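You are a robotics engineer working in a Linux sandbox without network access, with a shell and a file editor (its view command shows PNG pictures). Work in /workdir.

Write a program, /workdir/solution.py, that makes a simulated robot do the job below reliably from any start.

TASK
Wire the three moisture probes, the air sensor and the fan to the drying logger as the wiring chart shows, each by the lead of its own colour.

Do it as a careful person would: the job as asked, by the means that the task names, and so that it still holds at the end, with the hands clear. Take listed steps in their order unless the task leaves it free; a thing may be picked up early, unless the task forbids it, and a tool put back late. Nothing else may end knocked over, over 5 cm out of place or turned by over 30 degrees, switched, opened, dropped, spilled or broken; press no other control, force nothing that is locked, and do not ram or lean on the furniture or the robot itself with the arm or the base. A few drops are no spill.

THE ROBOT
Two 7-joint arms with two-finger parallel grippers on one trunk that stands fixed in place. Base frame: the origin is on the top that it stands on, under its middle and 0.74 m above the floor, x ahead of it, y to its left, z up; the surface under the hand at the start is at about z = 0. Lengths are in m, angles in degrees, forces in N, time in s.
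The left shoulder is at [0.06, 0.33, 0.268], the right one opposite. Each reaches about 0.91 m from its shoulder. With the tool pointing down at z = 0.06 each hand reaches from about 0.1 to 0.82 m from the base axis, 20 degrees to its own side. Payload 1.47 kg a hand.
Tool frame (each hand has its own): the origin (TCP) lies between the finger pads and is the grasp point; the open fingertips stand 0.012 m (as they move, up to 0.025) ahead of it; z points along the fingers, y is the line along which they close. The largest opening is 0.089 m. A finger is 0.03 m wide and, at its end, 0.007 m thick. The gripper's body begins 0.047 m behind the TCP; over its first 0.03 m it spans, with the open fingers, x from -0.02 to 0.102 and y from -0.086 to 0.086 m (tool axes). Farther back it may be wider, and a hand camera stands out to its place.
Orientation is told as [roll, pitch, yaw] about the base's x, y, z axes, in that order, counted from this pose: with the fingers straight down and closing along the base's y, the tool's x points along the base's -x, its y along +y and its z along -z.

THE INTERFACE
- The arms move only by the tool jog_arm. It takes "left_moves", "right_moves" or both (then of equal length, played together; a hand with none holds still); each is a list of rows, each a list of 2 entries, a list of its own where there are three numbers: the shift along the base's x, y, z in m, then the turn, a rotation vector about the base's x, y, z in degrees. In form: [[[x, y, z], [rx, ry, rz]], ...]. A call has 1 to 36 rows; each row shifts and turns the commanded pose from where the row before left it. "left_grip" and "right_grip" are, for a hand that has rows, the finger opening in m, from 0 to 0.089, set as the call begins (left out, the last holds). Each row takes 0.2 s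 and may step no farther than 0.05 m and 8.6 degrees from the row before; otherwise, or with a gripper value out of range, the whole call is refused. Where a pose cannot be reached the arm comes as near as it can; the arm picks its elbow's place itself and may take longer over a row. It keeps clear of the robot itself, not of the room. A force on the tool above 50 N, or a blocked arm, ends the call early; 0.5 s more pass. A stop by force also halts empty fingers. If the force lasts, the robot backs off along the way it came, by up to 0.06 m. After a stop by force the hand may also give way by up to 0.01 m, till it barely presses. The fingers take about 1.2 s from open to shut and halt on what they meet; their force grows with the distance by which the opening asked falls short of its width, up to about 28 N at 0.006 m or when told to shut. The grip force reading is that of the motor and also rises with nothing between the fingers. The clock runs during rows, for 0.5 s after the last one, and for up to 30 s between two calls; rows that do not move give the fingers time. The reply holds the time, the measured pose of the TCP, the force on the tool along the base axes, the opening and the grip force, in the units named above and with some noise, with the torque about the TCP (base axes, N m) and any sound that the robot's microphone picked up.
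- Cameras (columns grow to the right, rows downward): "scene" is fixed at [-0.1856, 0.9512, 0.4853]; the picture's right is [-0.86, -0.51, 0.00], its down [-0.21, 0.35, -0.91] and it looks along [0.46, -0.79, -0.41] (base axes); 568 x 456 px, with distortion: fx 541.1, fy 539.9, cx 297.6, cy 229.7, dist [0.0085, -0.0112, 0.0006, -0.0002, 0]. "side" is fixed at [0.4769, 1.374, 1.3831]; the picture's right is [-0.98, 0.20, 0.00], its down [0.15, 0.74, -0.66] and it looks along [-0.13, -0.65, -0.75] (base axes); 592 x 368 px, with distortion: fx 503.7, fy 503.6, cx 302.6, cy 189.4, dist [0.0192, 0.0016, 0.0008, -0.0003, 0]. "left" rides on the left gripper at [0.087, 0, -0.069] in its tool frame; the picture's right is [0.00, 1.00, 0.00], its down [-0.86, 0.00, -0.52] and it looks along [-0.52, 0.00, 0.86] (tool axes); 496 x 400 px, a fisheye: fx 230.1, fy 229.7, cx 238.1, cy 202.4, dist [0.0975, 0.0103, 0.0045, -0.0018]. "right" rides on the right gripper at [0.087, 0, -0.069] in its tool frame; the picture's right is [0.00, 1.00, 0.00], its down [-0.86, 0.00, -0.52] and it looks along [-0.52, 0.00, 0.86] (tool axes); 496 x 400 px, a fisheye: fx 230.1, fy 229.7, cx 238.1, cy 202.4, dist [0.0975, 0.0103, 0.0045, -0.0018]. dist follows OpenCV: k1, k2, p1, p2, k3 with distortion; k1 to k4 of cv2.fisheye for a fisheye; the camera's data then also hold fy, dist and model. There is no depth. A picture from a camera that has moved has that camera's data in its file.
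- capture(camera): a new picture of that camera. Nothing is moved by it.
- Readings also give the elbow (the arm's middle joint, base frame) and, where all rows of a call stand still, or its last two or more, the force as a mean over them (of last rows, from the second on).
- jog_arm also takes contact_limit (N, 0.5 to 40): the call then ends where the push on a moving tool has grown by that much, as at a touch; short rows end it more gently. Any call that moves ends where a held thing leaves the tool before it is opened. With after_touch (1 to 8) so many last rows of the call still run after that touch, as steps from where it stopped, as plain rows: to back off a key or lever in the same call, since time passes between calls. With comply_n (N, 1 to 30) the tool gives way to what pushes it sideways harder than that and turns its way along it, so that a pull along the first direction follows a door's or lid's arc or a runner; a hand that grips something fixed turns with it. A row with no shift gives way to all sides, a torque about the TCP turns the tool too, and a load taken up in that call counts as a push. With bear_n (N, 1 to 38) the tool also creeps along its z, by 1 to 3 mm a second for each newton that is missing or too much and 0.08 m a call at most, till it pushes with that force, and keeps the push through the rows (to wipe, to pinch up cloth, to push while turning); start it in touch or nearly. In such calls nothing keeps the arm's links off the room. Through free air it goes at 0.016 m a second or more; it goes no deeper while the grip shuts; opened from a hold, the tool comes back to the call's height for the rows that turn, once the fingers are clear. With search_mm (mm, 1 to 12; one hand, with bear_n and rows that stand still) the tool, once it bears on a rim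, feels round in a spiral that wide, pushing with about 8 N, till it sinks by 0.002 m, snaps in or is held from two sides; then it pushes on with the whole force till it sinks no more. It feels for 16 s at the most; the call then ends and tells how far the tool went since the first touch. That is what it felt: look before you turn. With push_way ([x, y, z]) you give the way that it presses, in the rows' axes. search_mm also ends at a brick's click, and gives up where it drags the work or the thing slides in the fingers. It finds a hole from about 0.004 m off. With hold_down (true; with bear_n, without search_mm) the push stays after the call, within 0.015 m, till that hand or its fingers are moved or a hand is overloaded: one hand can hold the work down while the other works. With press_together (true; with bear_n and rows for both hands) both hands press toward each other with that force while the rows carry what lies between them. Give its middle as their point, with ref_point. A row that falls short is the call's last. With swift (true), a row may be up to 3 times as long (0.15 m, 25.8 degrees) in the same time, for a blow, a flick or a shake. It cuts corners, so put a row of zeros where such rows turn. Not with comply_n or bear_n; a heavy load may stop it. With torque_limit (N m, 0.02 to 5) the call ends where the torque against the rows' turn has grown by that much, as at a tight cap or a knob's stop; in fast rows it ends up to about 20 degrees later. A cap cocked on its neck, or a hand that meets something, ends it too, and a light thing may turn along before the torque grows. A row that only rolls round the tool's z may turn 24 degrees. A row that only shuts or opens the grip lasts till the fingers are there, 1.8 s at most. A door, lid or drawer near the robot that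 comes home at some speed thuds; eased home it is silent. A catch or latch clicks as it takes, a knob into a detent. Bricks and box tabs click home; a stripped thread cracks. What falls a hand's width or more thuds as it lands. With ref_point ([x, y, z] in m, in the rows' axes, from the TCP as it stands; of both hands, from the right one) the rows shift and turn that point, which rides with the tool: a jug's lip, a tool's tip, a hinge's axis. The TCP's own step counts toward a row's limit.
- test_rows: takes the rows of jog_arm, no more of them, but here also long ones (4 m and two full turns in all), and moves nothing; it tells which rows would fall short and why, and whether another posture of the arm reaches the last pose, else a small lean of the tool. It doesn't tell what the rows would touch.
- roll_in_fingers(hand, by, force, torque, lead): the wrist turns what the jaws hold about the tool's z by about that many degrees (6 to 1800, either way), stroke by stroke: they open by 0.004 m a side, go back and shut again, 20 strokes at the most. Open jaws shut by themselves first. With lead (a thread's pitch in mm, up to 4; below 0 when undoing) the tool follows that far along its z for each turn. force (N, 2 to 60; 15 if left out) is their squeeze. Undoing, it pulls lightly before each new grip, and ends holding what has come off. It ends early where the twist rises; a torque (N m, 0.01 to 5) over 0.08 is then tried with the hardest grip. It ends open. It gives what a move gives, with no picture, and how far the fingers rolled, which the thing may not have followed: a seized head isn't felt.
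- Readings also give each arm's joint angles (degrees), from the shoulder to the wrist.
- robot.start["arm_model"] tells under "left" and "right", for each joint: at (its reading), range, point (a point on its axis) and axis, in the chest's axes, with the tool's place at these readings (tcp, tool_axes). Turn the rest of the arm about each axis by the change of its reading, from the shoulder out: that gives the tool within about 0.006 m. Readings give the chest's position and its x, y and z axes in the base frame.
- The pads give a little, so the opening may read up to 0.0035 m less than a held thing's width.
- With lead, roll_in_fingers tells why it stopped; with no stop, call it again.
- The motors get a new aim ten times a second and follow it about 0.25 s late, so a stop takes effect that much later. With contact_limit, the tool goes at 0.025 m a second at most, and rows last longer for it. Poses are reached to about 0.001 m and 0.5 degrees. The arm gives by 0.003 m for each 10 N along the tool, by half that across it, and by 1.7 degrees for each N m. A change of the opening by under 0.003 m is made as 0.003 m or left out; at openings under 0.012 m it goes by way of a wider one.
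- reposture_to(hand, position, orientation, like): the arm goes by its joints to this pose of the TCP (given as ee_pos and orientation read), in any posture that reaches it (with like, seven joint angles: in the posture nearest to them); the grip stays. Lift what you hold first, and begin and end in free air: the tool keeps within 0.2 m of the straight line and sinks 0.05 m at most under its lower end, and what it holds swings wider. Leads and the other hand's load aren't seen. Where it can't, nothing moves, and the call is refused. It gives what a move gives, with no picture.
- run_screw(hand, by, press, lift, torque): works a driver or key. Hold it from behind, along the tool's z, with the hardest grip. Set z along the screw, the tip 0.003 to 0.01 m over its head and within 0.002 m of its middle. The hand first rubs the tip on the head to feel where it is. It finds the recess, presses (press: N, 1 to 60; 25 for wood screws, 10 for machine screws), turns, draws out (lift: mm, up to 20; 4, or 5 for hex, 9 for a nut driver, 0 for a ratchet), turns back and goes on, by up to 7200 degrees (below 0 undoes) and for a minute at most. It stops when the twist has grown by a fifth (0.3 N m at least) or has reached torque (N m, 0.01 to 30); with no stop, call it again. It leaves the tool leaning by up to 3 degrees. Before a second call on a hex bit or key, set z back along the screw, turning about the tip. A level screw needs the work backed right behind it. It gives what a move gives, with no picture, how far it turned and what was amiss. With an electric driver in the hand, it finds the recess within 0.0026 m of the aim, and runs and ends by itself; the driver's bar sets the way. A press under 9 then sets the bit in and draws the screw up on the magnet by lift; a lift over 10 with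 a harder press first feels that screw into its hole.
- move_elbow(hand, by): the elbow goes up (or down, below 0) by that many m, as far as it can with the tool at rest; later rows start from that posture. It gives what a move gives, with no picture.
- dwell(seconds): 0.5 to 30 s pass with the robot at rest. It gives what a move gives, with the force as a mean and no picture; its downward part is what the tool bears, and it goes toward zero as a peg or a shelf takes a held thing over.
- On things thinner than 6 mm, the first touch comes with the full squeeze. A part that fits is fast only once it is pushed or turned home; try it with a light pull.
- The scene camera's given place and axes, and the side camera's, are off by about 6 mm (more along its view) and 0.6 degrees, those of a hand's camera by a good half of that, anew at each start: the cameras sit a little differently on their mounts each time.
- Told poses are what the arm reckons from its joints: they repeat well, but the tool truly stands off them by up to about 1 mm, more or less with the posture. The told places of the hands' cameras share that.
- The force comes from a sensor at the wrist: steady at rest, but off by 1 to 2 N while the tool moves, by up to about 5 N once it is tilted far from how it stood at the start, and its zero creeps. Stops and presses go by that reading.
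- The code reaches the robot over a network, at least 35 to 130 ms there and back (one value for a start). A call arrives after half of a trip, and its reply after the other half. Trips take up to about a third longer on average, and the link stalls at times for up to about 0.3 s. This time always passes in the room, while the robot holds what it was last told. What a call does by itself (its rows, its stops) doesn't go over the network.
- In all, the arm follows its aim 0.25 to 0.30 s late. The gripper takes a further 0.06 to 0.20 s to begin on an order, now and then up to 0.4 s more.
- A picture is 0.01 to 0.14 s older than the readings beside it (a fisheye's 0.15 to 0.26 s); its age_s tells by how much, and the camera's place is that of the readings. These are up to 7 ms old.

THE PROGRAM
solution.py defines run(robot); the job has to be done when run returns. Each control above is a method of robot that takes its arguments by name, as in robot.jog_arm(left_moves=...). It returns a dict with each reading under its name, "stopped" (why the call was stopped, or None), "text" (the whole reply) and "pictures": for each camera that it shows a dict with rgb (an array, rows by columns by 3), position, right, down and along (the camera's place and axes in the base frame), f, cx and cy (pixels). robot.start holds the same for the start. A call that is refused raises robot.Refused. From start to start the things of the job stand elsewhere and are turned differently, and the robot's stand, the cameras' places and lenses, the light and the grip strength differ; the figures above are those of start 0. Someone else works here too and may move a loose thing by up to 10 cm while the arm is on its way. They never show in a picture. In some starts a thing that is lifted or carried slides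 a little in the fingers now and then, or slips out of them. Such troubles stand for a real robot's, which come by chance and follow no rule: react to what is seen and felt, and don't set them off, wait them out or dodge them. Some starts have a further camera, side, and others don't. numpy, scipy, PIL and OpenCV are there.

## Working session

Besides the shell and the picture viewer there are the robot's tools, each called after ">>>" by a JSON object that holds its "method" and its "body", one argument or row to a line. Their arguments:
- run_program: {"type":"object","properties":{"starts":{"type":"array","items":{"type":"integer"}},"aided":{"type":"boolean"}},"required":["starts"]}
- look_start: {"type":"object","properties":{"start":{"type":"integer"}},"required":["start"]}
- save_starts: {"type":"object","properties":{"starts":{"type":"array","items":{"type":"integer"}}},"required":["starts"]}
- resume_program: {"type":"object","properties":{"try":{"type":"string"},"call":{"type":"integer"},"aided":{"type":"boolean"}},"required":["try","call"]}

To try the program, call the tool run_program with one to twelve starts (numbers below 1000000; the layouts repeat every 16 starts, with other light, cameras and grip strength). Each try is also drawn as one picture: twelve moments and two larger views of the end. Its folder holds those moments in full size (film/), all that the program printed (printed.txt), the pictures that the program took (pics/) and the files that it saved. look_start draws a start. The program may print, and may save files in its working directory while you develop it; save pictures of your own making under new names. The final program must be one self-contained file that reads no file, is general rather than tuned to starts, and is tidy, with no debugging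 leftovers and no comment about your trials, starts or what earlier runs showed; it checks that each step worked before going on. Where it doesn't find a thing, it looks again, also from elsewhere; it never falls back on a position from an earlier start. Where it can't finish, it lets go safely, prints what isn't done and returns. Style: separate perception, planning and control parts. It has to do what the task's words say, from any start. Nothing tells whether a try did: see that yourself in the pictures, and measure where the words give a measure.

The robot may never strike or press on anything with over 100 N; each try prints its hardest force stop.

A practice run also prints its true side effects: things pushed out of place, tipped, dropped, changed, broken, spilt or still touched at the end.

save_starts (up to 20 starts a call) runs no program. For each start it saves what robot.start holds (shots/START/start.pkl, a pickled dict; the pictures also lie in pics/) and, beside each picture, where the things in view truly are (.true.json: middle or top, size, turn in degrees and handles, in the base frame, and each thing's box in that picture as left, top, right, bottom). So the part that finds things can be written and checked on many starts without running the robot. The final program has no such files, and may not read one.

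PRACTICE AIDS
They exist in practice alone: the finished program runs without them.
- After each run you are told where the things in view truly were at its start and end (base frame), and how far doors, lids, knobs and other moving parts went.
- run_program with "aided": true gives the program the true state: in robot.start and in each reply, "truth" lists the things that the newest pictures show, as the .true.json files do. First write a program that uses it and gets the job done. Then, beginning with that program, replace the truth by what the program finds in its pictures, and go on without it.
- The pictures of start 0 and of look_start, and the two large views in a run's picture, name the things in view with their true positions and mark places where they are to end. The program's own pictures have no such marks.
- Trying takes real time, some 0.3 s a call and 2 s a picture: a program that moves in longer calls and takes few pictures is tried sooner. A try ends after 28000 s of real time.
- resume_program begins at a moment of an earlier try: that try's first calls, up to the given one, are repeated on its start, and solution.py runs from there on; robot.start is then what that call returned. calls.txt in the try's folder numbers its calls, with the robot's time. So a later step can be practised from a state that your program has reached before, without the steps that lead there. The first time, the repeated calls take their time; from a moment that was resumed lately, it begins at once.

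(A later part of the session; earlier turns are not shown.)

```bash
cd /workdir && ls && md5sum solution.py final_021.py && diff -r src src_021 | head -150
```

```text
brief.py
build.sh
cam.py
closeups.py
ctx.py
e1.py
e2.py
ed.py
exl2.py
exlib.py
final_021.py
k2.py
kin.py
model.py
montage.py
pics
prof.py
pv.py
runs
short.sh
shots
showins.py
solution.py
src
src_012
src_013
src_016
src_019
src_020
src_021
start0
summ.py
sv.py
t1.py
t10.py
t11.py
t12.py
t13.py
t14.py
t15.py
t16.py
t17.py
t18.py
t19.py
t2.py
t20.py
t21.py
t22.py
t23.py
t24.py
t25.py
t26.py
t27.py
t28.py
t29.py
t3.py
t30.py
t31.py
t32.py
t33.py
t34.py
t35.py
t36.py
t4.py
t5.py
t6.py
t7.py
t8.py
t9.py
tmp
x_aim.py
x_black.py
x_elbow.py
x_rear.py
x_rock.py
a3c5dc2384cb996206badc5c42c67f80  solution.py
00ad2fd07d76d68a95f47e6a23ad5f15  final_021.py
diff -r src/arm.py src_021/arm.py
263a264
>         floor = arm.pose.p[2] - 0.0005 if self.pin < SHORT_PIN else -np.inf  # the arm sinks under load, which cocks a short pin
270,272c271
<             give = 0.00035 * (force + self.load * ahead)
<             if self.pin < SHORT_PIN and self.socket.state != "empty":  # it would not guide the hand, but be cocked by it
<                 give[2] = 0.7 * (self.at_mouth.p[2] - pose.p[2])
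---
>             sideways = force + self.load * ahead
276,277c275,276
<             advance = min(0.002, 0.0005 + 0.00025 * (most_force - self.load)) * (np.linalg.norm(give) < 0.00053)
<             shift = advance * ahead + give + np.cross(np.radians(turn), lever)
---
>             advance = min(0.002, 0.0005 + 0.00025 * (most_force - self.load)) * (np.linalg.norm(sideways) < 1.5)
>             shift = advance * ahead + 0.00035 * sideways + np.cross(np.radians(turn), lever) + max(0.0, floor - pose.p[2]) * UP
308d306
<         self.socket.state = "partly"
311d308
<             self.socket.state = "empty"
diff -r src/job.py src_021/job.py
115,118c115
<         shares = Shares(self.look(arm))
<         plug = fit_plug(shares, move.colour, move.plug.centre, 10, move.plug.yaw + np.arange(-16, 17, 8))
<         if move.colour == "black":  # it merges with its own shadow
<             plug = centred(shares, plug)
---
>         plug = fit_plug(Shares(self.look(arm)), move.colour, move.plug.centre, 10, move.plug.yaw + np.arange(-16, 17, 8))
diff -r src/see3.py src_021/see3.py
94,104d93
< def centred(shares, plug):
<     """The plug, shifted along its axis to lie between the two ends of its outline, which a slanted view draws apart."""
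<     across, along, shifts = np.array([-5.5, -4.5, 4.5, 5.5]), np.arange(-40, 40.1, 0.5), np.arange(-10, 10.1, 0.5)
<     sight = plug.centre - shares.view.place
<     ends = 500 * BODY_LENGTH + abs(sight @ heading(plug.yaw) / sight[2]) * np.sqrt((1000 * BODY_RADIUS) ** 2 - across ** 2)
<     own = shares.around(plug.centre, plug.yaw, along, across)[..., COLOURS.index(plug.colour)]
<     edges = ndimage.gaussian_filter1d(own, 2.0, axis=1, order=1)
<     fits = sum(np.interp(shifts - end, along, edge) - np.interp(shifts + end, along, edge) for end, edge in zip(ends, edges))
<     return replace(plug, centre=plug.centre + shifts[fits.argmax()] / 1000 * heading(plug.yaw))
< 
< 
```

```bash
cd /workdir && cat src/arm.py
```

```text
# ----------------------------------------------------------------------------
# Control: the arms
# ----------------------------------------------------------------------------
STILL = [[0.0, 0.0, 0.0], [0.0, 0.0, 0.0]]
FULLY_OPEN = 0.089
PLUG_WIDTHS, CABLE_WIDTHS = (0.012, 0.0156), (0.0015, 0.006)


class Setback(Exception):
    """A step did not work; the job looks again and goes on from what it finds."""


class Snag(Setback):
    """What the hand carries is caught on something."""


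class Rig:
    """The link to the robot: keeps the newest readings and the sounds heard."""

    def __init__(self, robot):
        self.robot, self.reading, self.sounds = robot, robot.start, []

    def call(self, control, **arguments):
        try:
            self.reading = getattr(self.robot, control)(**arguments)
        except self.robot.Refused as refusal:
            raise Setback(f"{control} was refused: {refusal}") from refusal
        self.sounds += [line for line in self.reading["text"].splitlines() if line.startswith("heard")]
        return self.reading["stopped"]


class Arm:
    def __init__(self, rig, side):
        self.rig, self.side = rig, side
        self.chain = Chain(rig.robot.start, side)
        self.outward = np.sign(self.chain.shoulder[1])
        self.mount = np.zeros(6)
        self.aim = self.pose

    def read(self, name):
        return np.array(self.rig.reading[f"{self.side}_{name}"], float)

    @property
    def pose(self):
        return Pose(self.read("ee_pos"), from_angles(*self.read("orientation")))

    @property
    def joints(self):
        return np.radians(self.read("joint angles"))

    @property
    def width(self):
        return float(self.read("width"))

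    @property
    def holds_something(self):
        return CABLE_WIDTHS[0] < self.width < OPENING - 0.002

    @property
    def force(self):
        return self.read("mean force" if f"{self.side}_mean force" in self.rig.reading else "force")

    @property
    def shortfall(self):
        return np.linalg.norm(self.pose.p - self.aim.p)

    def jog(self, *corners, grip=None, rest=0, limit=None, step=0.04):
        """Straight legs through the corners, then `rest` still rows. Tells whether a touch ended it."""
        poses = [self.aim] + subdivide([self.aim, *corners], step)
        rows = [[(b.p - a.p).tolist(), turn_between(a.R, b.R).tolist()] for a, b in zip(poses, poses[1:])]
        rows += [STILL] * rest
        options = {} if limit is None else {"contact_limit": limit}
        if grip is not None:
            options[f"{self.side}_grip"] = grip
        for first in range(0, len(rows), 36):
            if self.rig.call("jog_arm", **{f"{self.side}_moves": rows[first:first + 36]}, **options):
                self.aim = self.pose
                return True
        self.aim = poses[-1]
        return False

    def reposture(self, pose, joints):
        stopped = self.rig.call("reposture_to", hand=self.side, position=pose.p.tolist(),
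                                orientation=to_angles(pose.R).tolist(), like=np.degrees(joints).tolist())
        self.aim = self.pose if stopped else pose
        if stopped:
            raise Setback(f"the {self.side} arm was stopped: {stopped}")

    def swing(self, pose, joints, halvings=2):
        """To a quite different posture, high in free air; by way of the postures in between where it is too far at once."""
        try:
            self.reposture(pose, joints)
        except Setback:
            between = (self.joints + joints) / 2
            (p,), (R,), _, _ = self.chain.forward(between[None])
            if not halvings or self.rig.reading["stopped"] or p[2] < 0.3 or p[0] > 0.55:
                raise
            self.swing(Pose(p, R), between, halvings - 1)
            self.swing(pose, joints, halvings - 1)

    def glide(self, poses, run):
        """Along planned poses by the joints, in as few strides as keep the tool on the path."""
        here = 0
        while here < len(poses) - 1:
            for there in range(len(poses) - 1, here, -1):
                passed = self.chain.forward(np.linspace(run[here], run[there], there - here + 1))[0]
                if np.abs(passed - [pose.p for pose in poses[here:there + 1]]).max() < 0.015:
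                    break
            try:
                self.reposture(poses[there], run[there])
            except Setback:
                if self.rig.reading["stopped"] or self.jog(*poses[here + 1:there + 1]):
                    raise
                self.check_arrival(0.02)
            here = there

    def feel_along(self, poses, limit):
        """Through the poses, and on past any touch that leaves no force behind."""
        free = self.force
        for _ in range(3):
            if not self.jog(*poses, limit=limit):
                return
            self.jog(rest=3)
            if np.linalg.norm(self.force - free) > 0.6 * limit:
                break
            poses = poses[np.argmin([np.linalg.norm(pose.p - self.aim.p) for pose in poses]):]
        raise Snag(f"the {self.side} hand was held up")

    def creep(self, corners, limit):
        """Through the corners with something in the fingers, slowly and feeling for a snag."""
        poses = [self.aim] + subdivide([self.aim, *corners])
        run = self.chain.track(poses, self.joints[None])[0]
        for here in range(0, len(poses) - 1, 4):
            there = min(here + 4, len(poses) - 1)
            self.feel_along(poses[here + 1:there + 1], limit)
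            if not self.holds_something:
                raise Setback(f"the {self.side} hand lost its hold")
            if run is not None and (np.abs(self.joints - run[there]).max() > 0.35 or self.shortfall > 0.004):
                with suppress(Setback):
                    self.reposture(poses[there], run[there])
            self.check_arrival(0.02)

    def check_arrival(self, tolerance=0.004):
        if self.shortfall > tolerance:
            self.aim = self.pose
            raise Setback(f"the {self.side} arm fell short")

    def settle(self, pose):
        """Exactly to a pose nearby in free air, and at rest."""
        self.aim = self.pose
        self.jog(pose, rest=3)
        self.check_arrival()

    def travel(self, pose, *onward):
        """Empty-handed over the devices to a pose, in a posture that can go on through the onward corners."""
        if self.aim.p[2] < TRAVEL_HEIGHT - 0.005:
            self.jog(self.aim.at_height(TRAVEL_HEIGHT))
        above = pose.raised_to(TRAVEL_HEIGHT)
        later = subdivide([above, pose, *onward], 0.06, 12.0)
        way = [self.aim] + subdivide(round_columns(self.aim, above))
        run, cost = self.chain.track(way + later, self.joints[None])
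        if cost > 0.8:
            leave, arrive = (Pose(np.array([COLUMN_LANE, self.outward * max(0.0, self.outward * end.p[1]), 0.33]), end.R)
                             for end in (self.aim, above))
            fresh_way = [arrive] + subdivide([arrive, above])
            fresh_run, fresh_cost = self.chain.route(fresh_way + later)
            if fresh_cost < cost - 0.4:
                self.jog(leave)
                self.swing(arrive, fresh_run[0])
                way, run = fresh_way, fresh_run
        if run is None:
            raise Setback(f"the {self.side} arm cannot get there")
        self.glide(way, run)
        self.jog(pose, rest=2)

    def touch_down(self, pose):
        """Down to where the fingertips meet the table under a grasp pose, and 1 mm up. Tells how much higher that is."""
        if not all(self.jog(pose.shifted(0.008 * UP), limit=3.0) for _ in range(3)):  # a cable gives way to a second push
            self.check_arrival()
            self.jog(pose.shifted(-0.005 * UP), limit=3.0, step=0.002)
        self.jog(self.aim.shifted(0.001 * UP), rest=1)
        return self.pose.p[2] - pose.p[2]

    def grip(self, narrowest, widest):
        self.jog(grip=0.0, rest=5)
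        width = self.width
        if not narrowest < width < widest:
            self.jog(grip=OPENING, rest=4)
            raise Setback(f"the {self.side} fingers closed to {1000 * width:.1f} mm")

    def let_go(self):
        """Takes the load off, opens and rises."""
        self.jog(self.pose, rest=1)
        self.jog(grip=OPENING, rest=4)
        self.jog(self.aim.raised_to(HOVER))
        self.jog(self.aim.raised_to(TRAVEL_HEIGHT), grip=FULLY_OPEN, rest=2)


# ----------------------------------------------------------------------------
# Control: a plug into its socket
# ----------------------------------------------------------------------------
POKES = [(0, 0), (0, 2), (0, -2), (0, 4), (2, 1), (-2, 1), (2, -1), (-2, -1), (0, -4), (0, 6)]  # mm left, up
ROCKING = (-4.0, -4.0, 12.0, 4.0, -8.0)  # degrees nose down, each from the last
SHORT_PIN = 0.015
ENTRY_PUSH, GRIP_PUSH, FIRM_PUSH = 15.0, 24.0, 42.0  # N: to enter, with the fingers on the body, and from behind it


class Insertion:
    """Feels a plug into its socket and keeps the socket's state. `at_mouth` is the tool's pose with the pin's tip at the mouth."""

    def __init__(self, arm, row, socket, at_mouth):
        self.arm, self.row, self.socket, self.at_mouth = arm, row, socket, at_mouth
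        self.pin = PIN_LENGTH[socket.lead]
        self.sounds_before = len(arm.rig.sounds)
        self.take_zero()

    def take_zero(self):
        self.zero_force, self.zero_torque = self.arm.force, self.arm.read("torque")

    @property
    def depth(self):
        return (self.arm.pose.p - self.at_mouth.p) @ self.row.ahead

    @property
    def load(self):
        return (self.zero_force - self.arm.force) @ self.row.ahead

    @property
    def snapped(self):
        return any("snap" in sound for sound in self.arm.rig.sounds[self.sounds_before:])

    @property
    def wedged(self):
        """Whether a push that went no further ended between the device's face and the socket's spring."""
        return not self.snapped and 0.008 < self.depth < self.pin - 0.012

    def at_depth(self, depth):
        return self.arm.pose.shifted((depth - self.depth) * self.row.ahead)

    def enter(self):
        """Pokes round the expected place till the pin's tip goes in."""
        arm, ahead, entered = self.arm, self.row.ahead, 0.4 * self.pin
        for left, up in POKES:
            spot = self.at_mouth.shifted((left * self.row.left + up * UP) / 1000)
            if arm.jog(spot.shifted(-0.005 * ahead), limit=4.0, step=0.004, rest=3):
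                break
            self.take_zero()
            arm.jog(spot.shifted(entered * ahead), limit=4.0, step=0.001)
            if arm.width < PLUG_WIDTHS[0]:
                break
            self.work_in(ENTRY_PUSH, entered)
            if self.depth > entered or self.snapped:
                return
            arm.jog(self.at_depth(-0.005))
        arm.jog(self.at_depth(-STAND_OFF))
        raise Setback(f"the {self.socket.lead} plug did not find its socket")

    def push(self, most_force, most_depth):
        """Pushes straight in, giving way sideways, up to a limit or, once the plug has snapped, up to its stop."""
        arm, ahead, latched = self.arm, self.row.ahead, False
        arm.jog(rest=3)
        for _ in range(60):
            if self.snapped and not latched:
                latched, most_force, most_depth = True, np.clip(self.load + 7.0, 20.0, FIRM_PUSH), self.depth + 0.0025
            if self.load > most_force or self.depth > most_depth:
                return
            pose, force = arm.pose, arm.force - self.zero_force
            give = 0.00035 * (force + self.load * ahead)
            if self.pin < SHORT_PIN and self.socket.state != "empty":  # it would not guide the hand, but be cocked by it
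                give[2] = 0.7 * (self.at_mouth.p[2] - pose.p[2])
            lever = pose.p - self.socket.mouth - 0.3 * self.pin * ahead
            moment = arm.read("torque") - self.zero_torque + np.cross(lever, force)
            turn = 1.5 * (moment - (moment @ ahead) * ahead) + 0.5 * turn_between(pose.R, self.at_mouth.R)
            advance = min(0.002, 0.0005 + 0.00025 * (most_force - self.load)) * (np.linalg.norm(give) < 0.00053)
            shift = advance * ahead + give + np.cross(np.radians(turn), lever)
            if arm.jog(Pose(arm.aim.p + shift, turned(turn) @ arm.aim.R), rest=3):
                return

    def work_in(self, most_force, most_depth):
        """Pushes the held plug in. One that hangs askew in the fingers wedges, and is rocked straight."""
        self.push(most_force, most_depth)
        for tilt in ROCKING:
            if self.depth > most_depth or not self.wedged:
                return
            self.at_mouth = self.at_mouth.swung(self.socket.mouth, tilt * self.row.left)
            self.arm.jog(self.arm.aim.swung(self.socket.mouth, tilt * self.row.left), limit=12.0, step=0.001)
            self.push(most_force, most_depth)

    def push_from_behind(self):
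        """With the fingers round the cable, pushes on the back of the plug's body."""
        arm, butting = self.arm, self.pin - BODY_LENGTH + FINGER_GAP
        arm.jog(grip=0.0095, rest=6)
        self.take_zero()
        arm.jog(self.at_depth(butting), limit=4.0, step=0.0015)
        self.push(FIRM_PUSH, butting + 0.004)
        if self.snapped or (self.load > GRIP_PUSH and self.depth > butting - 0.0005):
            self.socket.state = "home"
        elif self.load < 4.0:
            self.socket.state = "empty"
        arm.jog(self.at_depth(self.depth - 0.002))

    def seat(self, behind):
        """The held plug from in front of the socket to home. `behind` stands for at_mouth where the grip is too weak for that."""
        arm = self.arm
        self.enter()
        self.socket.state = "partly"
        self.work_in(GRIP_PUSH, self.pin + 0.0025)
        if self.wedged:
            self.socket.state = "empty"
            arm.jog(self.at_depth(-STAND_OFF), step=0.002)
            raise Setback(f"the {self.socket.lead} plug wedged in its socket")
        self.socket.state = "home" if self.snapped else "partly"
        slid_in_fingers = self.depth > self.pin + FINGER_GAP - 0.0005
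        arm.jog(arm.pose, rest=1)
        arm.jog(grip=OPENING, rest=4)
        if self.snapped and not slid_in_fingers:
            return
        self.at_mouth = behind
        arm.jog(self.at_depth(-BODY_LENGTH), behind.shifted(-BODY_LENGTH * self.row.ahead), limit=4.0)
        self.push_from_behind()
```

```bash
cd /workdir && cat src/job.py
```

```text
# ----------------------------------------------------------------------------
# The job
# ----------------------------------------------------------------------------
MOST_MOVES = 40
SURVEY_SHIFTS = ((0.0, 0.0), (0.04, 0.1), (-0.07, -0.1))  # ahead, left: other places to look from


class Job:
    def __init__(self, robot):
        self.rig = Rig(robot)
        self.arms = [Arm(self.rig, side) for side in ("left", "right")]
        self.at_work = sorted(self.arms, key=lambda arm: -arm.outward * arm.aim.p[1])
        self.bench, self.table, self.tried = None, None, []

    # Looking

    def park(self, but=None):
        for arm in [arm for arm in self.at_work if arm is not but]:
            arm.travel(tool_pose([COLUMN_LANE, 0.8 * arm.outward, 0.4], 10.0 * arm.outward))
        self.at_work = [but] if but else []

    def look(self, arm):
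        picture = self.rig.robot.capture(camera=arm.side)["pictures"][arm.side]
        return View(picture, arm.side, arm.width, arm.mount)

    def look_from(self, stations):
        """Views from those of the (arm, pose) stations that can be reached."""
        views = []
        for arm in sorted(self.arms, key=lambda arm: arm not in self.at_work):
            poses = [pose for owner, pose in stations if owner is arm]
            while poses:
                poses.sort(key=lambda pose: -np.linalg.norm(pose.p - arm.aim.p))
                pose = poses.pop()
                try:
                    self.park(but=arm)
                    arm.travel(pose)
                    views.append(self.look(arm))
                except Setback as setback:
                    print(f"A view is left out: {setback}.")
        return views

    def station(self, ahead, left, height, lean):
        """A pose to look from, with the arm that is best placed for it."""
        pose = tool_pose(self.bench.row.point(ahead, left, height), self.bench.row.yaw, lean)
        return max(self.arms, key=lambda arm: arm.outward * pose.p[1] + 0.24 * (arm in self.at_work)), pose

    def find_sockets(self):
        views = []
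        for _, shift in SURVEY_SHIFTS:
            views += self.look_from([(arm, tool_pose([0.30, arm.outward * y + shift / 2, TRAVEL_HEIGHT], 0.0, 20.0))
                                     for arm in self.arms for y in (0.6, 0.4, 0.2, 0.0)])
            holes = locate_holes(views)[0]
            if len(holes) < 3:
                continue
            row, stations = fit_row(holes)[0], []
            for arm in self.arms:
                outward = arm.outward * row.local(holes)[:, 1]
                inner, outer = max(outward.min(), -0.15), max(outward.max() + 0.06, 0.0)
                for k, place in enumerate(np.linspace(inner, outer, max(3, round((outer - inner) / 0.12)))):
                    stations.append((arm, tool_pose(row.point(-0.1, arm.outward * place - shift / 2, 0.14), row.yaw + 18.0 * (-1) ** k, 20.0)))
            views += self.look_from(stations)
            holes, mounts = locate_holes(views)
            row = fit_row(holes)[0]
            sockets = name_sockets(views, row, holes)
            if sockets_complete(sockets):
                for arm in self.arms:
                    arm.mount = mounts.get(arm.side, arm.mount)
                self.bench = Bench(row, sockets, [arm.chain.shoulder for arm in self.arms])
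                return
        raise Setback("the sockets were not all found")

    def read_wiring(self):
        bench = self.bench
        for ahead, left in itertools.product((-0.03, -0.09), (-0.16, -0.06, -0.26, 0.06, 0.18)):
            for view in self.look_from([self.station(ahead, bench.middle + left, 0.34, 50.0)]):
                wiring = read_chart(view, bench.row, bench.logger)
                if wiring:
                    for socket in bench.sockets:
                        socket.lead = socket.device
                    for colour, socket in wiring.items():
                        socket.lead = colour
                    return
        raise Setback("the wiring chart could not be read")

    def survey(self, ahead, left):
        """Looks over the whole table, and checks on the plugs that are in."""
        bench = self.bench
        pictures = [Shares(view) for view in self.look_from(
            [self.station(ahead - 0.02, bench.middle + left + offset, 0.24, -15.0) for offset in (-0.5, -0.25, 0.0, 0.25, 0.5)])]
        if not pictures:
            raise Setback("the table could not be looked at")
        self.table = Table(bench, pictures)
        for socket in [socket for socket in bench.sockets if socket.state != "empty"]:
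            seen = seating(nearest_picture(pictures, socket.mouth), bench.row, socket)
            if seen != "home" and self.may_be_out(socket):
                for view in self.look_from([self.station(-0.02, bench.left_of(socket.mouth), TRAVEL_HEIGHT, -15.0)]):
                    seen = seating(Shares(view), bench.row, socket)
                if seen != "home":
                    socket.state = seen
                    self.table = Table(bench, pictures)

    def may_be_out(self, socket):
        """Other cables can hide a plug that snapped home, so it takes a second sign to doubt it."""
        free_ends = sum(end.state == "empty" for end in self.bench.ends(socket.lead))
        return (socket.state != "home" or any("pop" in sound for sound in self.rig.sounds)
                or len(self.table.loose_plugs(socket.lead)) > free_ends)

    # Handling

    def take_plug(self, move):
        """Looks at the plug from close by and grips it. Tells how much higher than planned the hand holds it."""
        arm = move.arm
        shares = Shares(self.look(arm))
        plug = fit_plug(shares, move.colour, move.plug.centre, 10, move.plug.yaw + np.arange(-16, 17, 8))
        if move.colour == "black":  # it merges with its own shadow
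            plug = centred(shares, plug)
        grasp = hand_on_plug(plug.centre, plug.yaw, move.lean)
        if plug.score < LEAST_SCORE or not hand_clear(self.bench, [grasp], margin=0.0):
            raise Setback(f"the {move.colour} plug is not where it was seen")
        arm.settle(grasp.at_height(HOVER))
        higher = arm.touch_down(grasp)
        if higher > 0.008:
            raise Setback(f"something lies under the fingers at the {move.colour} plug")
        arm.grip(PLUG_WIDTHS[0], 0.02)
        return higher

    def reach_socket(self, move):
        if all(move.arm.jog(move.grasp, limit=3.0, rest=3) for _ in range(2)):
            raise Setback(f"something is in the way at the {move.colour} lead's socket")
        move.arm.check_arrival()

    def lay(self, arm, down):
        """Carries what the hand holds to a place on the table."""
        arm.creep(level_carry(self.bench, arm.aim, down) or [arm.aim.raised_to(TRAVEL_HEIGHT), down.at_height(TRAVEL_HEIGHT)], 5.0)
        arm.touch_down(down)

    def plug_in(self, move):
        arm, row = move.arm, self.bench.row
        higher = self.take_plug(move)
        last_end = all(end.state != "empty" for end in self.bench.ends(move.colour) if end is not move.socket)
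        if higher > (0.0045 if last_end else 0.0025) or arm.width > PLUG_WIDTHS[1]:
            raise Setback(f"the {move.colour} plug is not held squarely")
        arm.creep([arm.aim.at_height(HOVER), *move.path[1:]], 5.0)
        at_mouth = hand_at_socket(row, move.socket, 0.0, move.lean).shifted(higher * UP)
        arm.settle(at_mouth.shifted(-STAND_OFF * row.ahead))
        Insertion(arm, row, move.socket, at_mouth).seat(hand_behind_plug(row, move.socket, move.lean))

    def shift(self, move):
        self.take_plug(move)
        self.lay(move.arm, move.path[-1])

    def stow(self, move):
        self.take_plug(move)
        move.arm.creep([move.arm.aim.at_height(HOVER), *move.path[1:-1]], 5.0)
        move.arm.touch_down(move.path[-1])

    def unplug(self, move):
        arm = move.arm
        self.reach_socket(move)
        arm.grip(*PLUG_WIDTHS)
        if arm.jog(move.path[0], step=0.002, rest=3) or arm.width < PLUG_WIDTHS[0]:
            raise Setback(f"the {move.colour} plug did not come out")
        move.socket.state = "empty"
        self.lay(arm, move.path[-1])

    def tow(self, move):
        arm = move.arm
        arm.settle(move.grasp.at_height(HOVER))
        if arm.touch_down(move.grasp) > 0.01:
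            raise Setback(f"something lies under the fingers at the {move.colour} cable")
        arm.grip(*CABLE_WIDTHS)
        arm.creep(move.path, 4.0)

    def press(self, move):
        self.reach_socket(move)
        row = self.bench.row
        Insertion(move.arm, row, move.socket, hand_behind_plug(row, move.socket, move.lean)).push_from_behind()

    def put_down(self, move, snagged):
        """Lays what the hand holds on the table: on a clear place, else right below or where it came from."""
        arm = move.arm
        if move.plug and not snagged:
            for place in Planner(self.table, self.arms, self.tried).laying_places(arm, move)[:2]:
                with suppress(Setback):
                    return self.lay(arm, place)
        below = tool_pose([*arm.aim.p[:2], move.grasp.p[2]], to_angles(arm.aim.R)[2], move.lean)
        for place in (below, below.shifted(-0.06 * self.bench.row.ahead), move.grasp):
            with suppress(Setback):
                if hand_clear(self.bench, subdivide([arm.aim, place.at_height(arm.aim.p[2]), place]), margin=0.0):
                    arm.jog(place.at_height(arm.aim.p[2]), limit=5.0)
                    if arm.touch_down(place) < 0.04:
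                        return
        if not snagged and all(end.state == "empty" for end in self.bench.ends(move.colour)):
            with suppress(Setback):  # the arm is cornered, and a lead that is free at both ends can ride through a change of posture
                arm.travel(move.grasp.at_height(HOVER), move.grasp)
                arm.touch_down(move.grasp)

    def perform(self, move):
        arm = move.arm
        try:
            self.park(but=arm)
            arm.jog(grip=OPENING, rest=1)
            arm.travel(move.grasp.at_height(HOVER), move.grasp, *move.path)
            {"plug in": self.plug_in, "press": self.press, "unplug": self.unplug,
             "shift": self.shift, "stow": self.stow, "tow": self.tow}[move.kind](move)
        except Setback as setback:
            print(f"Trying again: {setback}.")
            if arm.holds_something and (move.socket is None or move.socket.state == "empty"):
                self.put_down(move, isinstance(setback, Snag))
        self.tried.append(move)
        arm.let_go()

    def wire(self):
        self.park()
        self.find_sockets()
        self.read_wiring()
        in_vain = 0
        for _ in range(MOST_MOVES):
            self.survey(*SURVEY_SHIFTS[in_vain])
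            if not self.bench.open_leads():
                return
            move = Planner(self.table, self.arms, self.tried).best_move()
            in_vain = 0 if move else in_vain + 1
            if in_vain == len(SURVEY_SHIFTS):
                raise Setback("no way was found to take hold of the remaining leads")
            if move:
                self.perform(move)


def run(robot):
    job = Job(robot)
    try:
        job.wire()
    except Setback as setback:
        print(f"Giving up: {setback}.")
    try:
        job.park()
    except Setback as setback:
        print(f"The hands are not parked: {setback}.")
    undone = job.bench.open_leads() if job.bench and job.table else COLOURS
    print(f"Not wired: the {', '.join(undone)} lead(s)." if undone else "All five leads are plugged in as the chart shows.")
```

```bash
cd /workdir && cp final_021.py solution.py && cat x_rear.py && cat showins.py && cat build.sh && cat src/dev.py && grep -n "def hand_behind_plug" -A14 src/plan.py && grep -n "def hand_at_socket" -A10 src/plan.py && grep -n "def hand_on_plug" -A10 src/plan.py && grep -n "FINGER_GAP\|^PIN_LENGTH\|^BODY_\|^STAND_OFF\|^OPENING\|^HOVER" src/*.py
```

```text
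MODEL= {'arm_model': {'left': {'at': [75.47, -24.24, -50.58, 122.49, -19.25, 74.49, -147.17], 'range': [[-175.0, 175.0], [-116.0, 118.0], [-175.0, 175.0], [-3.0, 181.0], [-175.0, 175.0], [-95.0, 178.0], [-175.0, 175.0]], 'point': [[0.06, 0.33, 0.0], [0.06, 0.33, 0.0], [0.0298, 0.4464, 0.2672], [0.0767, 0.4272, 0.2809], [0.3841, 0.2588, 0.2589], [0.3841, 0.2588, 0.2589], [0.4477, 0.2177, 0.1617]], 'axis': [[0.0, 0.0, -1.0], [0.968, 0.2509, 0.0], [0.103, -0.3974, -0.9118], [0.438, 0.8412, -0.3171], [-0.8086, 0.5228, 0.2699], [0.5431, 0.8397, 0.0004], [0.0019, -0.0017, 1.0]], 'slides': [False, False, False, False, False, False, False], 'tcp': [0.4474, 0.218, 0.0119], 'tool_axes': [[-1.0, 0.0011, 0.0019], [0.0011, 1.0, 0.0017], [-0.0019, 0.0017, -1.0]]}, 'right': {'at': [60.61, -23.78, -22.26, 119.83, -8.91, 82.48, -138.69], 'range': [[-175.0, 175.0], [-116.0, 118.0], [-175.0, 175.0], [-3.0, 181.0], [-175.0, 175.0], [-95.0, 178.0], [-175.0, 175.0]], 'point': [[0.06, -0.33, 0.0], [0.06, -0.33, 0.0], [0.002, -0.433, 0.2682], [0.0412, -0.404, 0.2877], [0.3119, -0.1824, 0.3186], [0.3119, -0.1824, 0.3186], [0.369, -0.1324, 0.2216]], 'axis': [[0.0, 0.0, 1.0], [-0.8713, 0.4907, 0.0], [-0.1979, -0.3514, 0.9151], [-0.6363, 0.7562, 0.1528], [0.7453, 0.6537, -0.1314], [-0.6595, 0.7517, -0.0008], [0.0002, -0.001, -1.0]], 'slides': [False, False, False, False, False, False, False], 'tcp': [0.369, -0.1326, 0.0718], 'tool_axes': [[-1.0, 0.0009, -0.0002], [0.0009, 1.0, -0.001], [0.0002, -0.001, -1.0]]}}, 'chest position': [0.0001, 0.0002, 0.2681], 'chest axes': [[1.0, 0.0004, 0.0], [-0.0004, 1.0, 0.0], [0.0, 0.0, 1.0]]}
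_jog = Arm.jog
def _j(self, *a, **k):
    out = _jog(self, *a, **k); log("AIM", (self.aim.p * 1000).round(1), to_angles(self.aim.R).round(1), "POSE", (self.pose.p * 1000).round(1), to_angles(self.pose.R).round(1), "F", self.force.round(1), "T", self.read("torque"), self.width, self.read("finger_force")); return out
Arm.jog = _j
def run(robot):
    class R:
        Refused = robot.Refused
        start = {**robot.start, **MODEL}
        def __getattr__(s, k): return getattr(robot, k)
    rig = Rig(R()); arm = Arm(rig, "right"); arm.aim = arm.pose
    mouth = [0.4003, -0.3196, 0.0451]
    row = Row(np.array([mouth[0], 0.0, 0.0]), 0.0); socket = Socket(np.array(mouth), "black", None, "black")
    at_mouth = hand_at_socket(row, socket, 0.0, 22.0).shifted(0.0003 * UP)
    try:
        for k, (cock, up, clamp) in enumerate([(0, -0.002, True), (0, -0.002, False), (-0.002, -0.002, True), (-0.002, -0.002, False), (0.002, -0.002, True), (0, -0.002, True)]):
            log("MOVE", k, cock, up, clamp); log("TAKEN")
            socket.state = "empty"
            arm.settle(at_mouth.shifted(-STAND_OFF * row.ahead))
            ins = Insertion(arm, row, socket, at_mouth)
            if cock is None:
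                ins.seat(hand_behind_plug(row, socket, 22.0).shifted(0.002 * UP))
            else:
                ins.enter(); socket.state = "partly"
                ins.at_mouth = at_mouth.shifted(cock * UP)
                ins.push(14.0, 0.009)
                arm.jog(arm.pose, rest=1); arm.jog(grip=OPENING, rest=4)
                behind = hand_behind_plug(row, socket, 22.0).shifted(up * UP); ins.at_mouth = behind
                arm.jog(ins.at_depth(-BODY_LENGTH), behind.shifted(-BODY_LENGTH * row.ahead), limit=4.0)
                butting = ins.pin - BODY_LENGTH + FINGER_GAP
                arm.jog(grip=0.0095, rest=6); ins.take_zero()
                arm.jog(ins.at_depth(butting), limit=4.0, step=0.0015)
                if clamp: arm.jog(grip=0.0, rest=6)
                ins.push(8.0, butting + 0.004)
                ins.at_mouth = behind.shifted(0.0025 * UP)
                ins.push(FIRM_PUSH, butting + 0.004)
                arm.jog(arm.pose, rest=1); arm.jog(grip=OPENING, rest=4)
            if k == 5: break
            arm.jog(grip=OPENING, rest=4)
            arm.jog(hand_at_socket(row, socket, PIN_LENGTH["black"] + 0.001, 22.0), limit=4.0, rest=3)
            arm.grip(*PLUG_WIDTHS)
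            arm.jog(hand_at_socket(row, socket, -STAND_OFF, 22.0), step=0.002, rest=3)
            at_mouth = hand_at_socket(row, socket, 0.0, 22.0)
    except Exception: log(traceback.format_exc())
    arm.let_go()
import sys,re
L=('\n'+open(sys.argv[1]+'/log.txt').read()).split('\nMOVE ')
for mv in L:
    if mv.startswith(sys.argv[2]):
        ls=mv.split('\n'); print(ls[0][:120]); on=False; extra=''
        for l in ls:
            if l.startswith('TAKEN'): on=True; print(l)
            if l.startswith('SURVEY') or l.startswith('LOOK') and on: break
            if l.startswith('    ') and ('heard' in l or 'stopped' in l): extra=(re.findall(r"heard[^']*",l) or [''])[0]+(' STOP '+l.split('): ')[1][:28] if 'stopped' in l else '')
            if on and l.startswith('AIM'):
                v=[float(x) for x in re.findall(r'-?\d+\.\d*',l)]
                if v[2]<90: print('aim %.1f %.1f %.1f p%.1f | pose %.1f %.1f %.1f p%.1f y%.1f| F %.1f %.1f %.1f Ty %.2f w%.1f g%.0f'%(v[0],v[1],v[2],v[4],v[6],v[7],v[8],v[10],v[11],v[12],v[13],v[14],v[16],v[18]*1000,v[19]),extra)
                extra=''
            elif on and l[:3] in('POK','PUS','ENT','PRI'): print(l)
#!/bin/bash
# ./build.sh [dev] [extra.py]
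cd /workdir
cat src/{head,kinem,see1,see2,see3,see4,plan,arm,job}.py > solution.py
[ "$1" = dev ] && cat src/dev.py >> solution.py
[ -n "$2" ] && cat "$2" >> solution.py
python3 -c "import ast;ast.parse(open('solution.py').read())" && wc -l solution.py


_LOG = open("log.txt", "w")
def log(*a):
    _LOG.write(" ".join(str(x) for x in a) + "\n"); _LOG.flush()
np.set_printoptions(suppress=True, precision=4, linewidth=200)
_call = Rig.call
_N = [0]
def _logged(self, control, **arguments):
    try:
        out = _call(self, control, **arguments)
    except Setback as e:
        log("   REFUSED", e, np.round(arguments.get("position", 0), 3), np.round(arguments.get("like", 0))); raise
    r = self.reading; _N[0] += 1
    h = arguments.get("hand") or ("left" if "left_moves" in arguments else "right")
    extra = {k: v for k, v in arguments.items() if k in ("contact_limit", "left_grip", "right_grip", "bear_n", "search_mm")}
    log("   ", control[:3], h[0], r["time"], r[h + "_ee_pos"], r[h + "_orientation"], "F", r.get(h + "_mean force", r[h + "_force"]), "w", r[h + "_width"],
        np.round(r[h + "_joint angles"]).astype(int).tolist(), extra or "", (r["stopped"] or "")[:110], [l for l in r["text"].split("\n") if l.startswith("heard") or "short" in l] or "")
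    return out
Rig.call = _logged

import pickle, time as _time, traceback
def _wrap(cls, name, after=None, before=None):
    f = getattr(cls, name) if isinstance(cls, type) else cls[name]
    def g(*a, **k):
        if before: before(*a, **k)
        out = f(*a, **k)
        if after: after(out, *a, **k)
        return out
    if isinstance(cls, type): setattr(cls, name, g)
    else: cls[name] = g
def print(*a): log("PRINT", *a)
_V = [0]
def _looked(v, job, arm):
    _V[0] += 1; log("LOOK", _V[0], arm.side, job.rig.reading["time"], arm.pose.p)
_wrap(Job, "look", _looked)
def _sockets(out, job):
    log("SOCKETS", [(s.device[:3], (s.mouth * 1000).round(1).tolist()) for s in job.bench.sockets], {a.side: np.r_[a.mount[:3] * 1000, a.mount[3:]].round(2).tolist() for a in job.arms})
_wrap(Job, "find_sockets", _sockets)
def _wiring(out, job):
    log("WIRING", [s.lead for s in job.bench.sockets]); pickle.dump(dict(row=(job.bench.row.origin, job.bench.row.yaw), sockets=[vars(s) for s in job.bench.sockets], mounts={a.side: a.mount for a in job.arms}), open("bench.pkl", "wb"))
_wrap(Job, "read_wiring", _wiring)
_S = [0]
def _survey(out, job, *a):
    _S[0] += 1
    log("SURVEY", _S[0], job.rig.reading["time"], "".join(s.state[0] for s in job.bench.sockets), {c: [(p.centre[:2].round(3).tolist(), round(p.yaw), round(float(p.score), 2), p.clutter) for p in ps] for c, ps in job.table.plugs.items()})
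    t = job.table; best = np.full(t.points.shape[:2], 9.0); im = np.zeros(t.points.shape, np.float32)
    for sh in t.pictures:
        rgb, ok = sh.view.sample(t.points); d = np.where(ok, np.abs(t.points[..., 1] - sh.view.place[1]), 9); k = d < best; im[k] = rgb[k]; best[k] = d[k]
    cv2.imwrite("map%02d.png" % _S[0], np.clip(im * 1.25, 0, 255).astype(np.uint8)[::-1, ::-1, ::-1])
_wrap(Job, "survey", _survey)
def _move(job, m):
    log("MOVE", job.rig.reading["time"], m.kind, m.colour, m.arm.side, "lean", m.lean, "at", m.grasp.p, "to", m.socket and (m.socket.device, m.socket.mouth), "hang" if max(c.p[2] for c in m.path) > 0.6 else "", m.path[3].p if max(c.p[2] for c in m.path) > 0.6 else m.path[-1].p)
_wrap(Job, "perform", before=_move)
_wrap(globals(), "protrusion", lambda out, sh, row, s: log("PROT", s.lead, s.device, out and round(out * 1000, 1)))
_wrap(Job, "take_plug", lambda out, job, m: log("TAKEN", round(out * 1000, 2), m.arm.width))
def _fit(out, sh, *a):
    if sh.view.place[2] < 0.22: log("CLOSE", out.colour, out.centre, round(out.yaw, 1), round(out.score, 2), clutter_at(sh, out))
_wrap(globals(), "fit_plug", _fit)
_wrap(Insertion, "enter", lambda out, i: log("ENTERED", i.socket.lead, round(i.depth * 1000, 1)))
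_wrap(Insertion, "push", lambda out, i, *a: log("PUSHED" if a[0] > 20 else "POKED", i.socket.lead, i.snapped, a, round(i.depth * 1000, 1), (i.arm.force - i.zero_force).round(1)))
_run = run
def run(robot):
    import builtins
    try: _run(robot)
    except Exception: log(traceback.format_exc()); builtins.print(traceback.format_exc()[-400:])
    log("CPU", _time.process_time(), "MB", __import__("resource").getrusage(0).ru_maxrss // 1024)
49:def hand_behind_plug(row, socket, lean):
50-    """The pose of hand_at_socket for no depth, lowered till the fingers' front corners meet the back of the body."""
51-    corner = 2 * FINGER_HALF_WIDTH * math.sin(math.radians(lean)) + 0.001 - BODY_RADIUS
52-    return hand_at_socket(row, socket, 0.0, lean).shifted(-max(0.0, corner + 0.002) * UP)
53-
54-
55-def least_lean(bench, plug=None, socket=None, short_by=0.0):
56-    """The smallest lean at which the hand has room at the plug and at the socket."""
57-    for lean in LEANS:
58-        if plug and not hand_clear(bench, [hand_on_plug(plug.centre, plug.yaw, lean)]):
59-            continue
60-        if socket and not hand_clear(bench, [hand_at_socket(bench.row, socket, PIN_LENGTH[socket.lead] - short_by, lean)], plugs=False):
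61-            continue
62-        return lean
63-    return None
44:def hand_at_socket(row, socket, depth, lean):
45-    """The tool's pose when the tip of the held plug is `depth` inside the socket."""
46-    return hand_on_plug(socket.mouth + (depth - PIN_LENGTH[socket.lead] - BODY_LENGTH / 2) * row.ahead, row.yaw, lean)
47-
48-
49-def hand_behind_plug(row, socket, lean):
50-    """The pose of hand_at_socket for no depth, lowered till the fingers' front corners meet the back of the body."""
51-    corner = 2 * FINGER_HALF_WIDTH * math.sin(math.radians(lean)) + 0.001 - BODY_RADIUS
52-    return hand_at_socket(row, socket, 0.0, lean).shifted(-max(0.0, corner + 0.002) * UP)
53-
54-
37:def hand_on_plug(centre, yaw, lean):
38-    """The tool's pose round a level plug, as it takes one that lies on the table with 1 mm to spare."""
39-    drop = FINGERTIP * math.cos(math.radians(lean)) + FINGER_HALF_WIDTH * math.sin(math.radians(lean))
40-    along = BODY_LENGTH / 2 - FINGER_GAP - finger_front(lean)
41-    return tool_pose(centre + along * heading(yaw) + (drop + 0.001 - BODY_RADIUS) * UP, yaw, lean)
42-
43-
44-def hand_at_socket(row, socket, depth, lean):
45-    """The tool's pose when the tip of the held plug is `depth` inside the socket."""
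46-    return hand_on_plug(socket.mouth + (depth - PIN_LENGTH[socket.lead] - BODY_LENGTH / 2) * row.ahead, row.yaw, lean)
47-
src/arm.py:293:        arm, butting = self.arm, self.pin - BODY_LENGTH + FINGER_GAP
src/arm.py:315:        slid_in_fingers = self.depth > self.pin + FINGER_GAP - 0.0005
src/plan.py:7:FINGER_GAP = 0.004  # from the fingers' front edge to the front of the plug's body
src/plan.py:9:OPENING = 0.026
src/plan.py:10:HOVER, TRAVEL_HEIGHT, HANG_HEIGHT = 0.12, 0.22, 0.68
src/plan.py:12:STAND_OFF = 0.02  # of a pin's tip from its socket
src/plan.py:40:    along = BODY_LENGTH / 2 - FINGER_GAP - finger_front(lean)
src/plan.py:264:        lean = least_lean(self.bench, socket=socket, short_by=BODY_LENGTH - FINGER_GAP)
src/see3.py:6:BODY_RADIUS, BODY_LENGTH = 0.00725, 0.030
src/see3.py:7:PIN_LENGTH = {colour: 0.0095 if colour == "black" else 0.030 for colour in COLOURS}
```

```bash
cd /workdir && python3 t36.py black 'runs/034_*' 2>&1 | tail -30; ls runs | tail -20
```

```text
1014  0 r hi-0.1 z45.3 start(-0.1  0.2)  2.1(-0.4 -0.2)  3.0(-0.1 -0.4)  4.8(-0.1 -0.2)  5.6(-0.7 -0.0) end 10.4 
1014 22 r hi 0.3 z45.4 start( 0.5  0.7)  7.7( 0.0  1.0)  7.7( 0.0  0.6)  7.6( 0.2  0.2)  7.6( 0.0  0.3) end 7.6 NOSNAP
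1014  0 r hi-0.0 z45.3 start(-0.2 -0.2)  1.8(-0.2 -0.1)  3.2(-0.1 -0.5)  4.9(-0.2 -0.0)  6.0(-0.4 -0.2) end 10.8 
1014 22 r hi 0.2 z45.4 start( 0.3  0.4)  3.1( 0.5  0.4)  5.7(-0.9 -0.4)  7.6(-0.7 -0.4) 11.6(-0.7 -0.5) end 11.8 
1020  0 r hi 0.2 z45.0 start(-0.4 -1.1)  3.1(-0.1 -0.9)  3.0(-0.1 -1.0)  6.0(-0.3  0.2) 11.0(-0.3  0.0) end 11.8 
1020 22 r hi 0.2 z44.9 start( 0.2  0.2)  3.1( 0.0 -0.1)  4.7(-0.9 -0.2) 10.6(-0.4 -0.1) 10.7(-0.3  0.2) end 12.5 
1021  0 l hi 0.4 z44.9 start(-0.4  0.4)  2.4(-0.6 -0.5)  3.2(-0.3 -0.4)  5.8(-0.2  0.0) 10.5(-0.2  0.0) end 10.5 
1021 22 r hi 0.2 z45.2 start( 0.3 -0.4)  4.3( 0.3 -0.8)  6.6(-0.2 -0.7) 11.5(-0.2 -0.8) 11.7(-0.5 -0.5) end 11.8 
1022  0 r hi 0.2 z45.0 start(-0.2  0.0)  2.2(-0.7 -0.6)  4.2(-1.0  0.0) 10.0(-0.9 -0.1) 10.0(-0.8  0.0) end 10.0 
1022 22 r hi 0.2 z45.0 start( 0.5 -0.6)  2.1( 0.0 -0.8)  2.0( 0.1 -1.0)  4.9(-0.2 -0.5) 10.3(-0.4 -1.0) end 11.0 
1023  0 r hi 0.5 z45.0 start(-0.1 -0.1)  4.4( 0.0 -0.1)  6.2( 0.1 -0.1) 11.2( 0.1 -0.1) 11.2( 0.3 -0.1) end 11.2 
1023 22 r hi 0.3 z45.1 start( 0.2  0.4)  2.8( 0.3  0.1)  4.1( 1.3 -0.5)  6.0( 0.5 -1.1)  7.9( 0.3 -1.7) end 12.6 NOSNAP
032_start148
033_start1008
033_start1009
033_start1010
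033_start1011
033_start1012
033_start1013
033_start1014
033_start1015
033_start1016
033_start1017
033_start1018
033_start1019
034_start1014
034_start1020
034_start1021
034_start1022
034_start1023
035_start1023
036_start1023
```

```bash
cd /workdir && grep -n "^MOVE" runs/034_start1023/log.txt | cut -c1-120; awk '/^MOVE/{n++} {print n": "$0}' runs/034_start1023/log.txt | grep -n "black" | cut -c1-150 | head -20
```

```text
185:MOVE 209.5 stow blue left lean 0.0 at [0.3375 0.4266 0.026 ] to None hang [0.3593 0.4706 0.68  ]
272:MOVE 346.2 plug in black right lean 0.0 at [0.3155 0.0181 0.026 ] to ('logger', array([ 0.3996, -0.0875,  0.045 ])) 
419:MOVE 531.9 plug in black right lean 22.0 at [ 0.2834 -0.2229  0.0298] to ('black', array([ 0.4003, -0.3196,  0.0451]
593:MOVE 701.1 plug in white left lean 0.0 at [0.2856 0.1315 0.026 ] to ('logger', array([ 0.3997, -0.0434,  0.0449])) h
980:MOVE 1083.1 plug in white left lean 0.0 at [0.2567 0.1742 0.026 ] to ('logger', array([ 0.3997, -0.0434,  0.0449])) 
1068:MOVE 1197.0 plug in red left lean 0.0 at [0.3173 0.077  0.026 ] to ('logger', array([0.3996, 0.0447, 0.0449])) hang
1236:MOVE 1398.9 plug in red left lean 0.0 at [0.2494 0.1712 0.026 ] to ('red', array([0.3997, 0.3809, 0.045 ]))  [0.330
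1395:MOVE 1557.8 plug in blue left lean 0.0 at [0.3143 0.5636 0.026 ] to ('blue', array([0.3996, 0.2858, 0.045 ])) hang 
1572:MOVE 1779.1 plug in blue left lean 0.0 at [0.2734 0.4251 0.026 ] to ('logger', array([0.3995, 0.0888, 0.0449]))  [0
1731:MOVE 1945.0 plug in yellow right lean 0.0 at [ 0.3291 -0.4554  0.026 ] to ('logger', array([0.3996, 0.0006, 0.0449]
1919:MOVE 2162.5 plug in yellow left lean 0.0 at [ 0.2745 -0.1331  0.026 ] to ('yellow', array([0.3994, 0.1908, 0.0449])
2075:MOVE 2325.7 plug in white right lean 14.0 at [0.2882 0.0398 0.0289] to ('white', array([ 0.4   , -0.1994,  0.0451])
2167:MOVE 2427.0 shift white right lean 0.0 at [0.2662 0.0401 0.026 ] to None  [ 0.2658 -0.0595  0.026 ]
2252:MOVE 2519.7 plug in white right lean 0.0 at [ 0.2644 -0.0563  0.026 ] to ('logger', array([ 0.3997, -0.0434,  0.044
2421:MOVE 2712.4 plug in white right lean 14.0 at [ 0.2986 -0.2176  0.0289] to ('white', array([ 0.4   , -0.1994,  0.045
150:: WIRING ['red', 'blue', 'yellow', 'blue', 'red', 'yellow', 'white', 'black', 'white', 'black']
184:: SURVEY 1 209.5 eeeeeeeeee {'red': [([0.321, 0.077], -14, 0.88, 0), ([0.293, -0.046], -14, 0.87, 1)], 'blue': [([0.341, 0.426], -14, 0.92, 0), ([
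271:1: SURVEY 2 346.2 eeeeeeeeee {'red': [([0.293, -0.047], -14, 0.87, 1), ([0.321, 0.076], -14, 0.85, 0)], 'blue': [([0.299, 0.48], 32, 0.91, 0), ([0
272:2: MOVE 346.2 plug in black right lean 0.0 at [0.3155 0.0181 0.026 ] to ('logger', array([ 0.3996, -0.0875,  0.045 ])) hang [ 0.3399 -0.2294  0.68
282:2: CLOSE black [0.3202 0.0211 0.0073] 22.0 0.94 0
328:2: POKED black False (15.0, 0.0038) 4.4 [-2.8 -0.2  0.6]
329:2: ENTERED black 4.4
374:2: PUSHED black True (24.0, 0.012) 11.2 [-20.   -0.6   2.3]
417:2: PROT black logger 28.9
418:2: SURVEY 3 531.9 eeeeeeehee {'red': [([0.321, 0.076], -14, 0.87, 0), ([0.292, -0.046], -14, 0.87, 0)], 'blue': [([0.299, 0.48], 32, 0.91, 0), ([0
419:3: MOVE 531.9 plug in black right lean 22.0 at [ 0.2834 -0.2229  0.0298] to ('black', array([ 0.4003, -0.3196,  0.0451]))  [ 0.3435 -0.3196  0.067
435:3: CLOSE black [ 0.2984 -0.2255  0.0073] -12.0 0.87 0
465:3: POKED black False (15.0, 0.0038) 4.1 [-6.4  0.   1. ]
466:3: ENTERED black 4.1
491:3: PUSHED black False (24.0, 0.012) 12.6 [-21.   -0.2  -0.3]
542:3: PUSHED black True (42.0, -0.012499999999999997) -1.4 [ 0.2 -0.1  0.6]
590:3: PROT black logger 28.9
591:3: PROT black black 30.9
977:4: PROT black logger 28.9
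978:4: PROT black black 28.9
```

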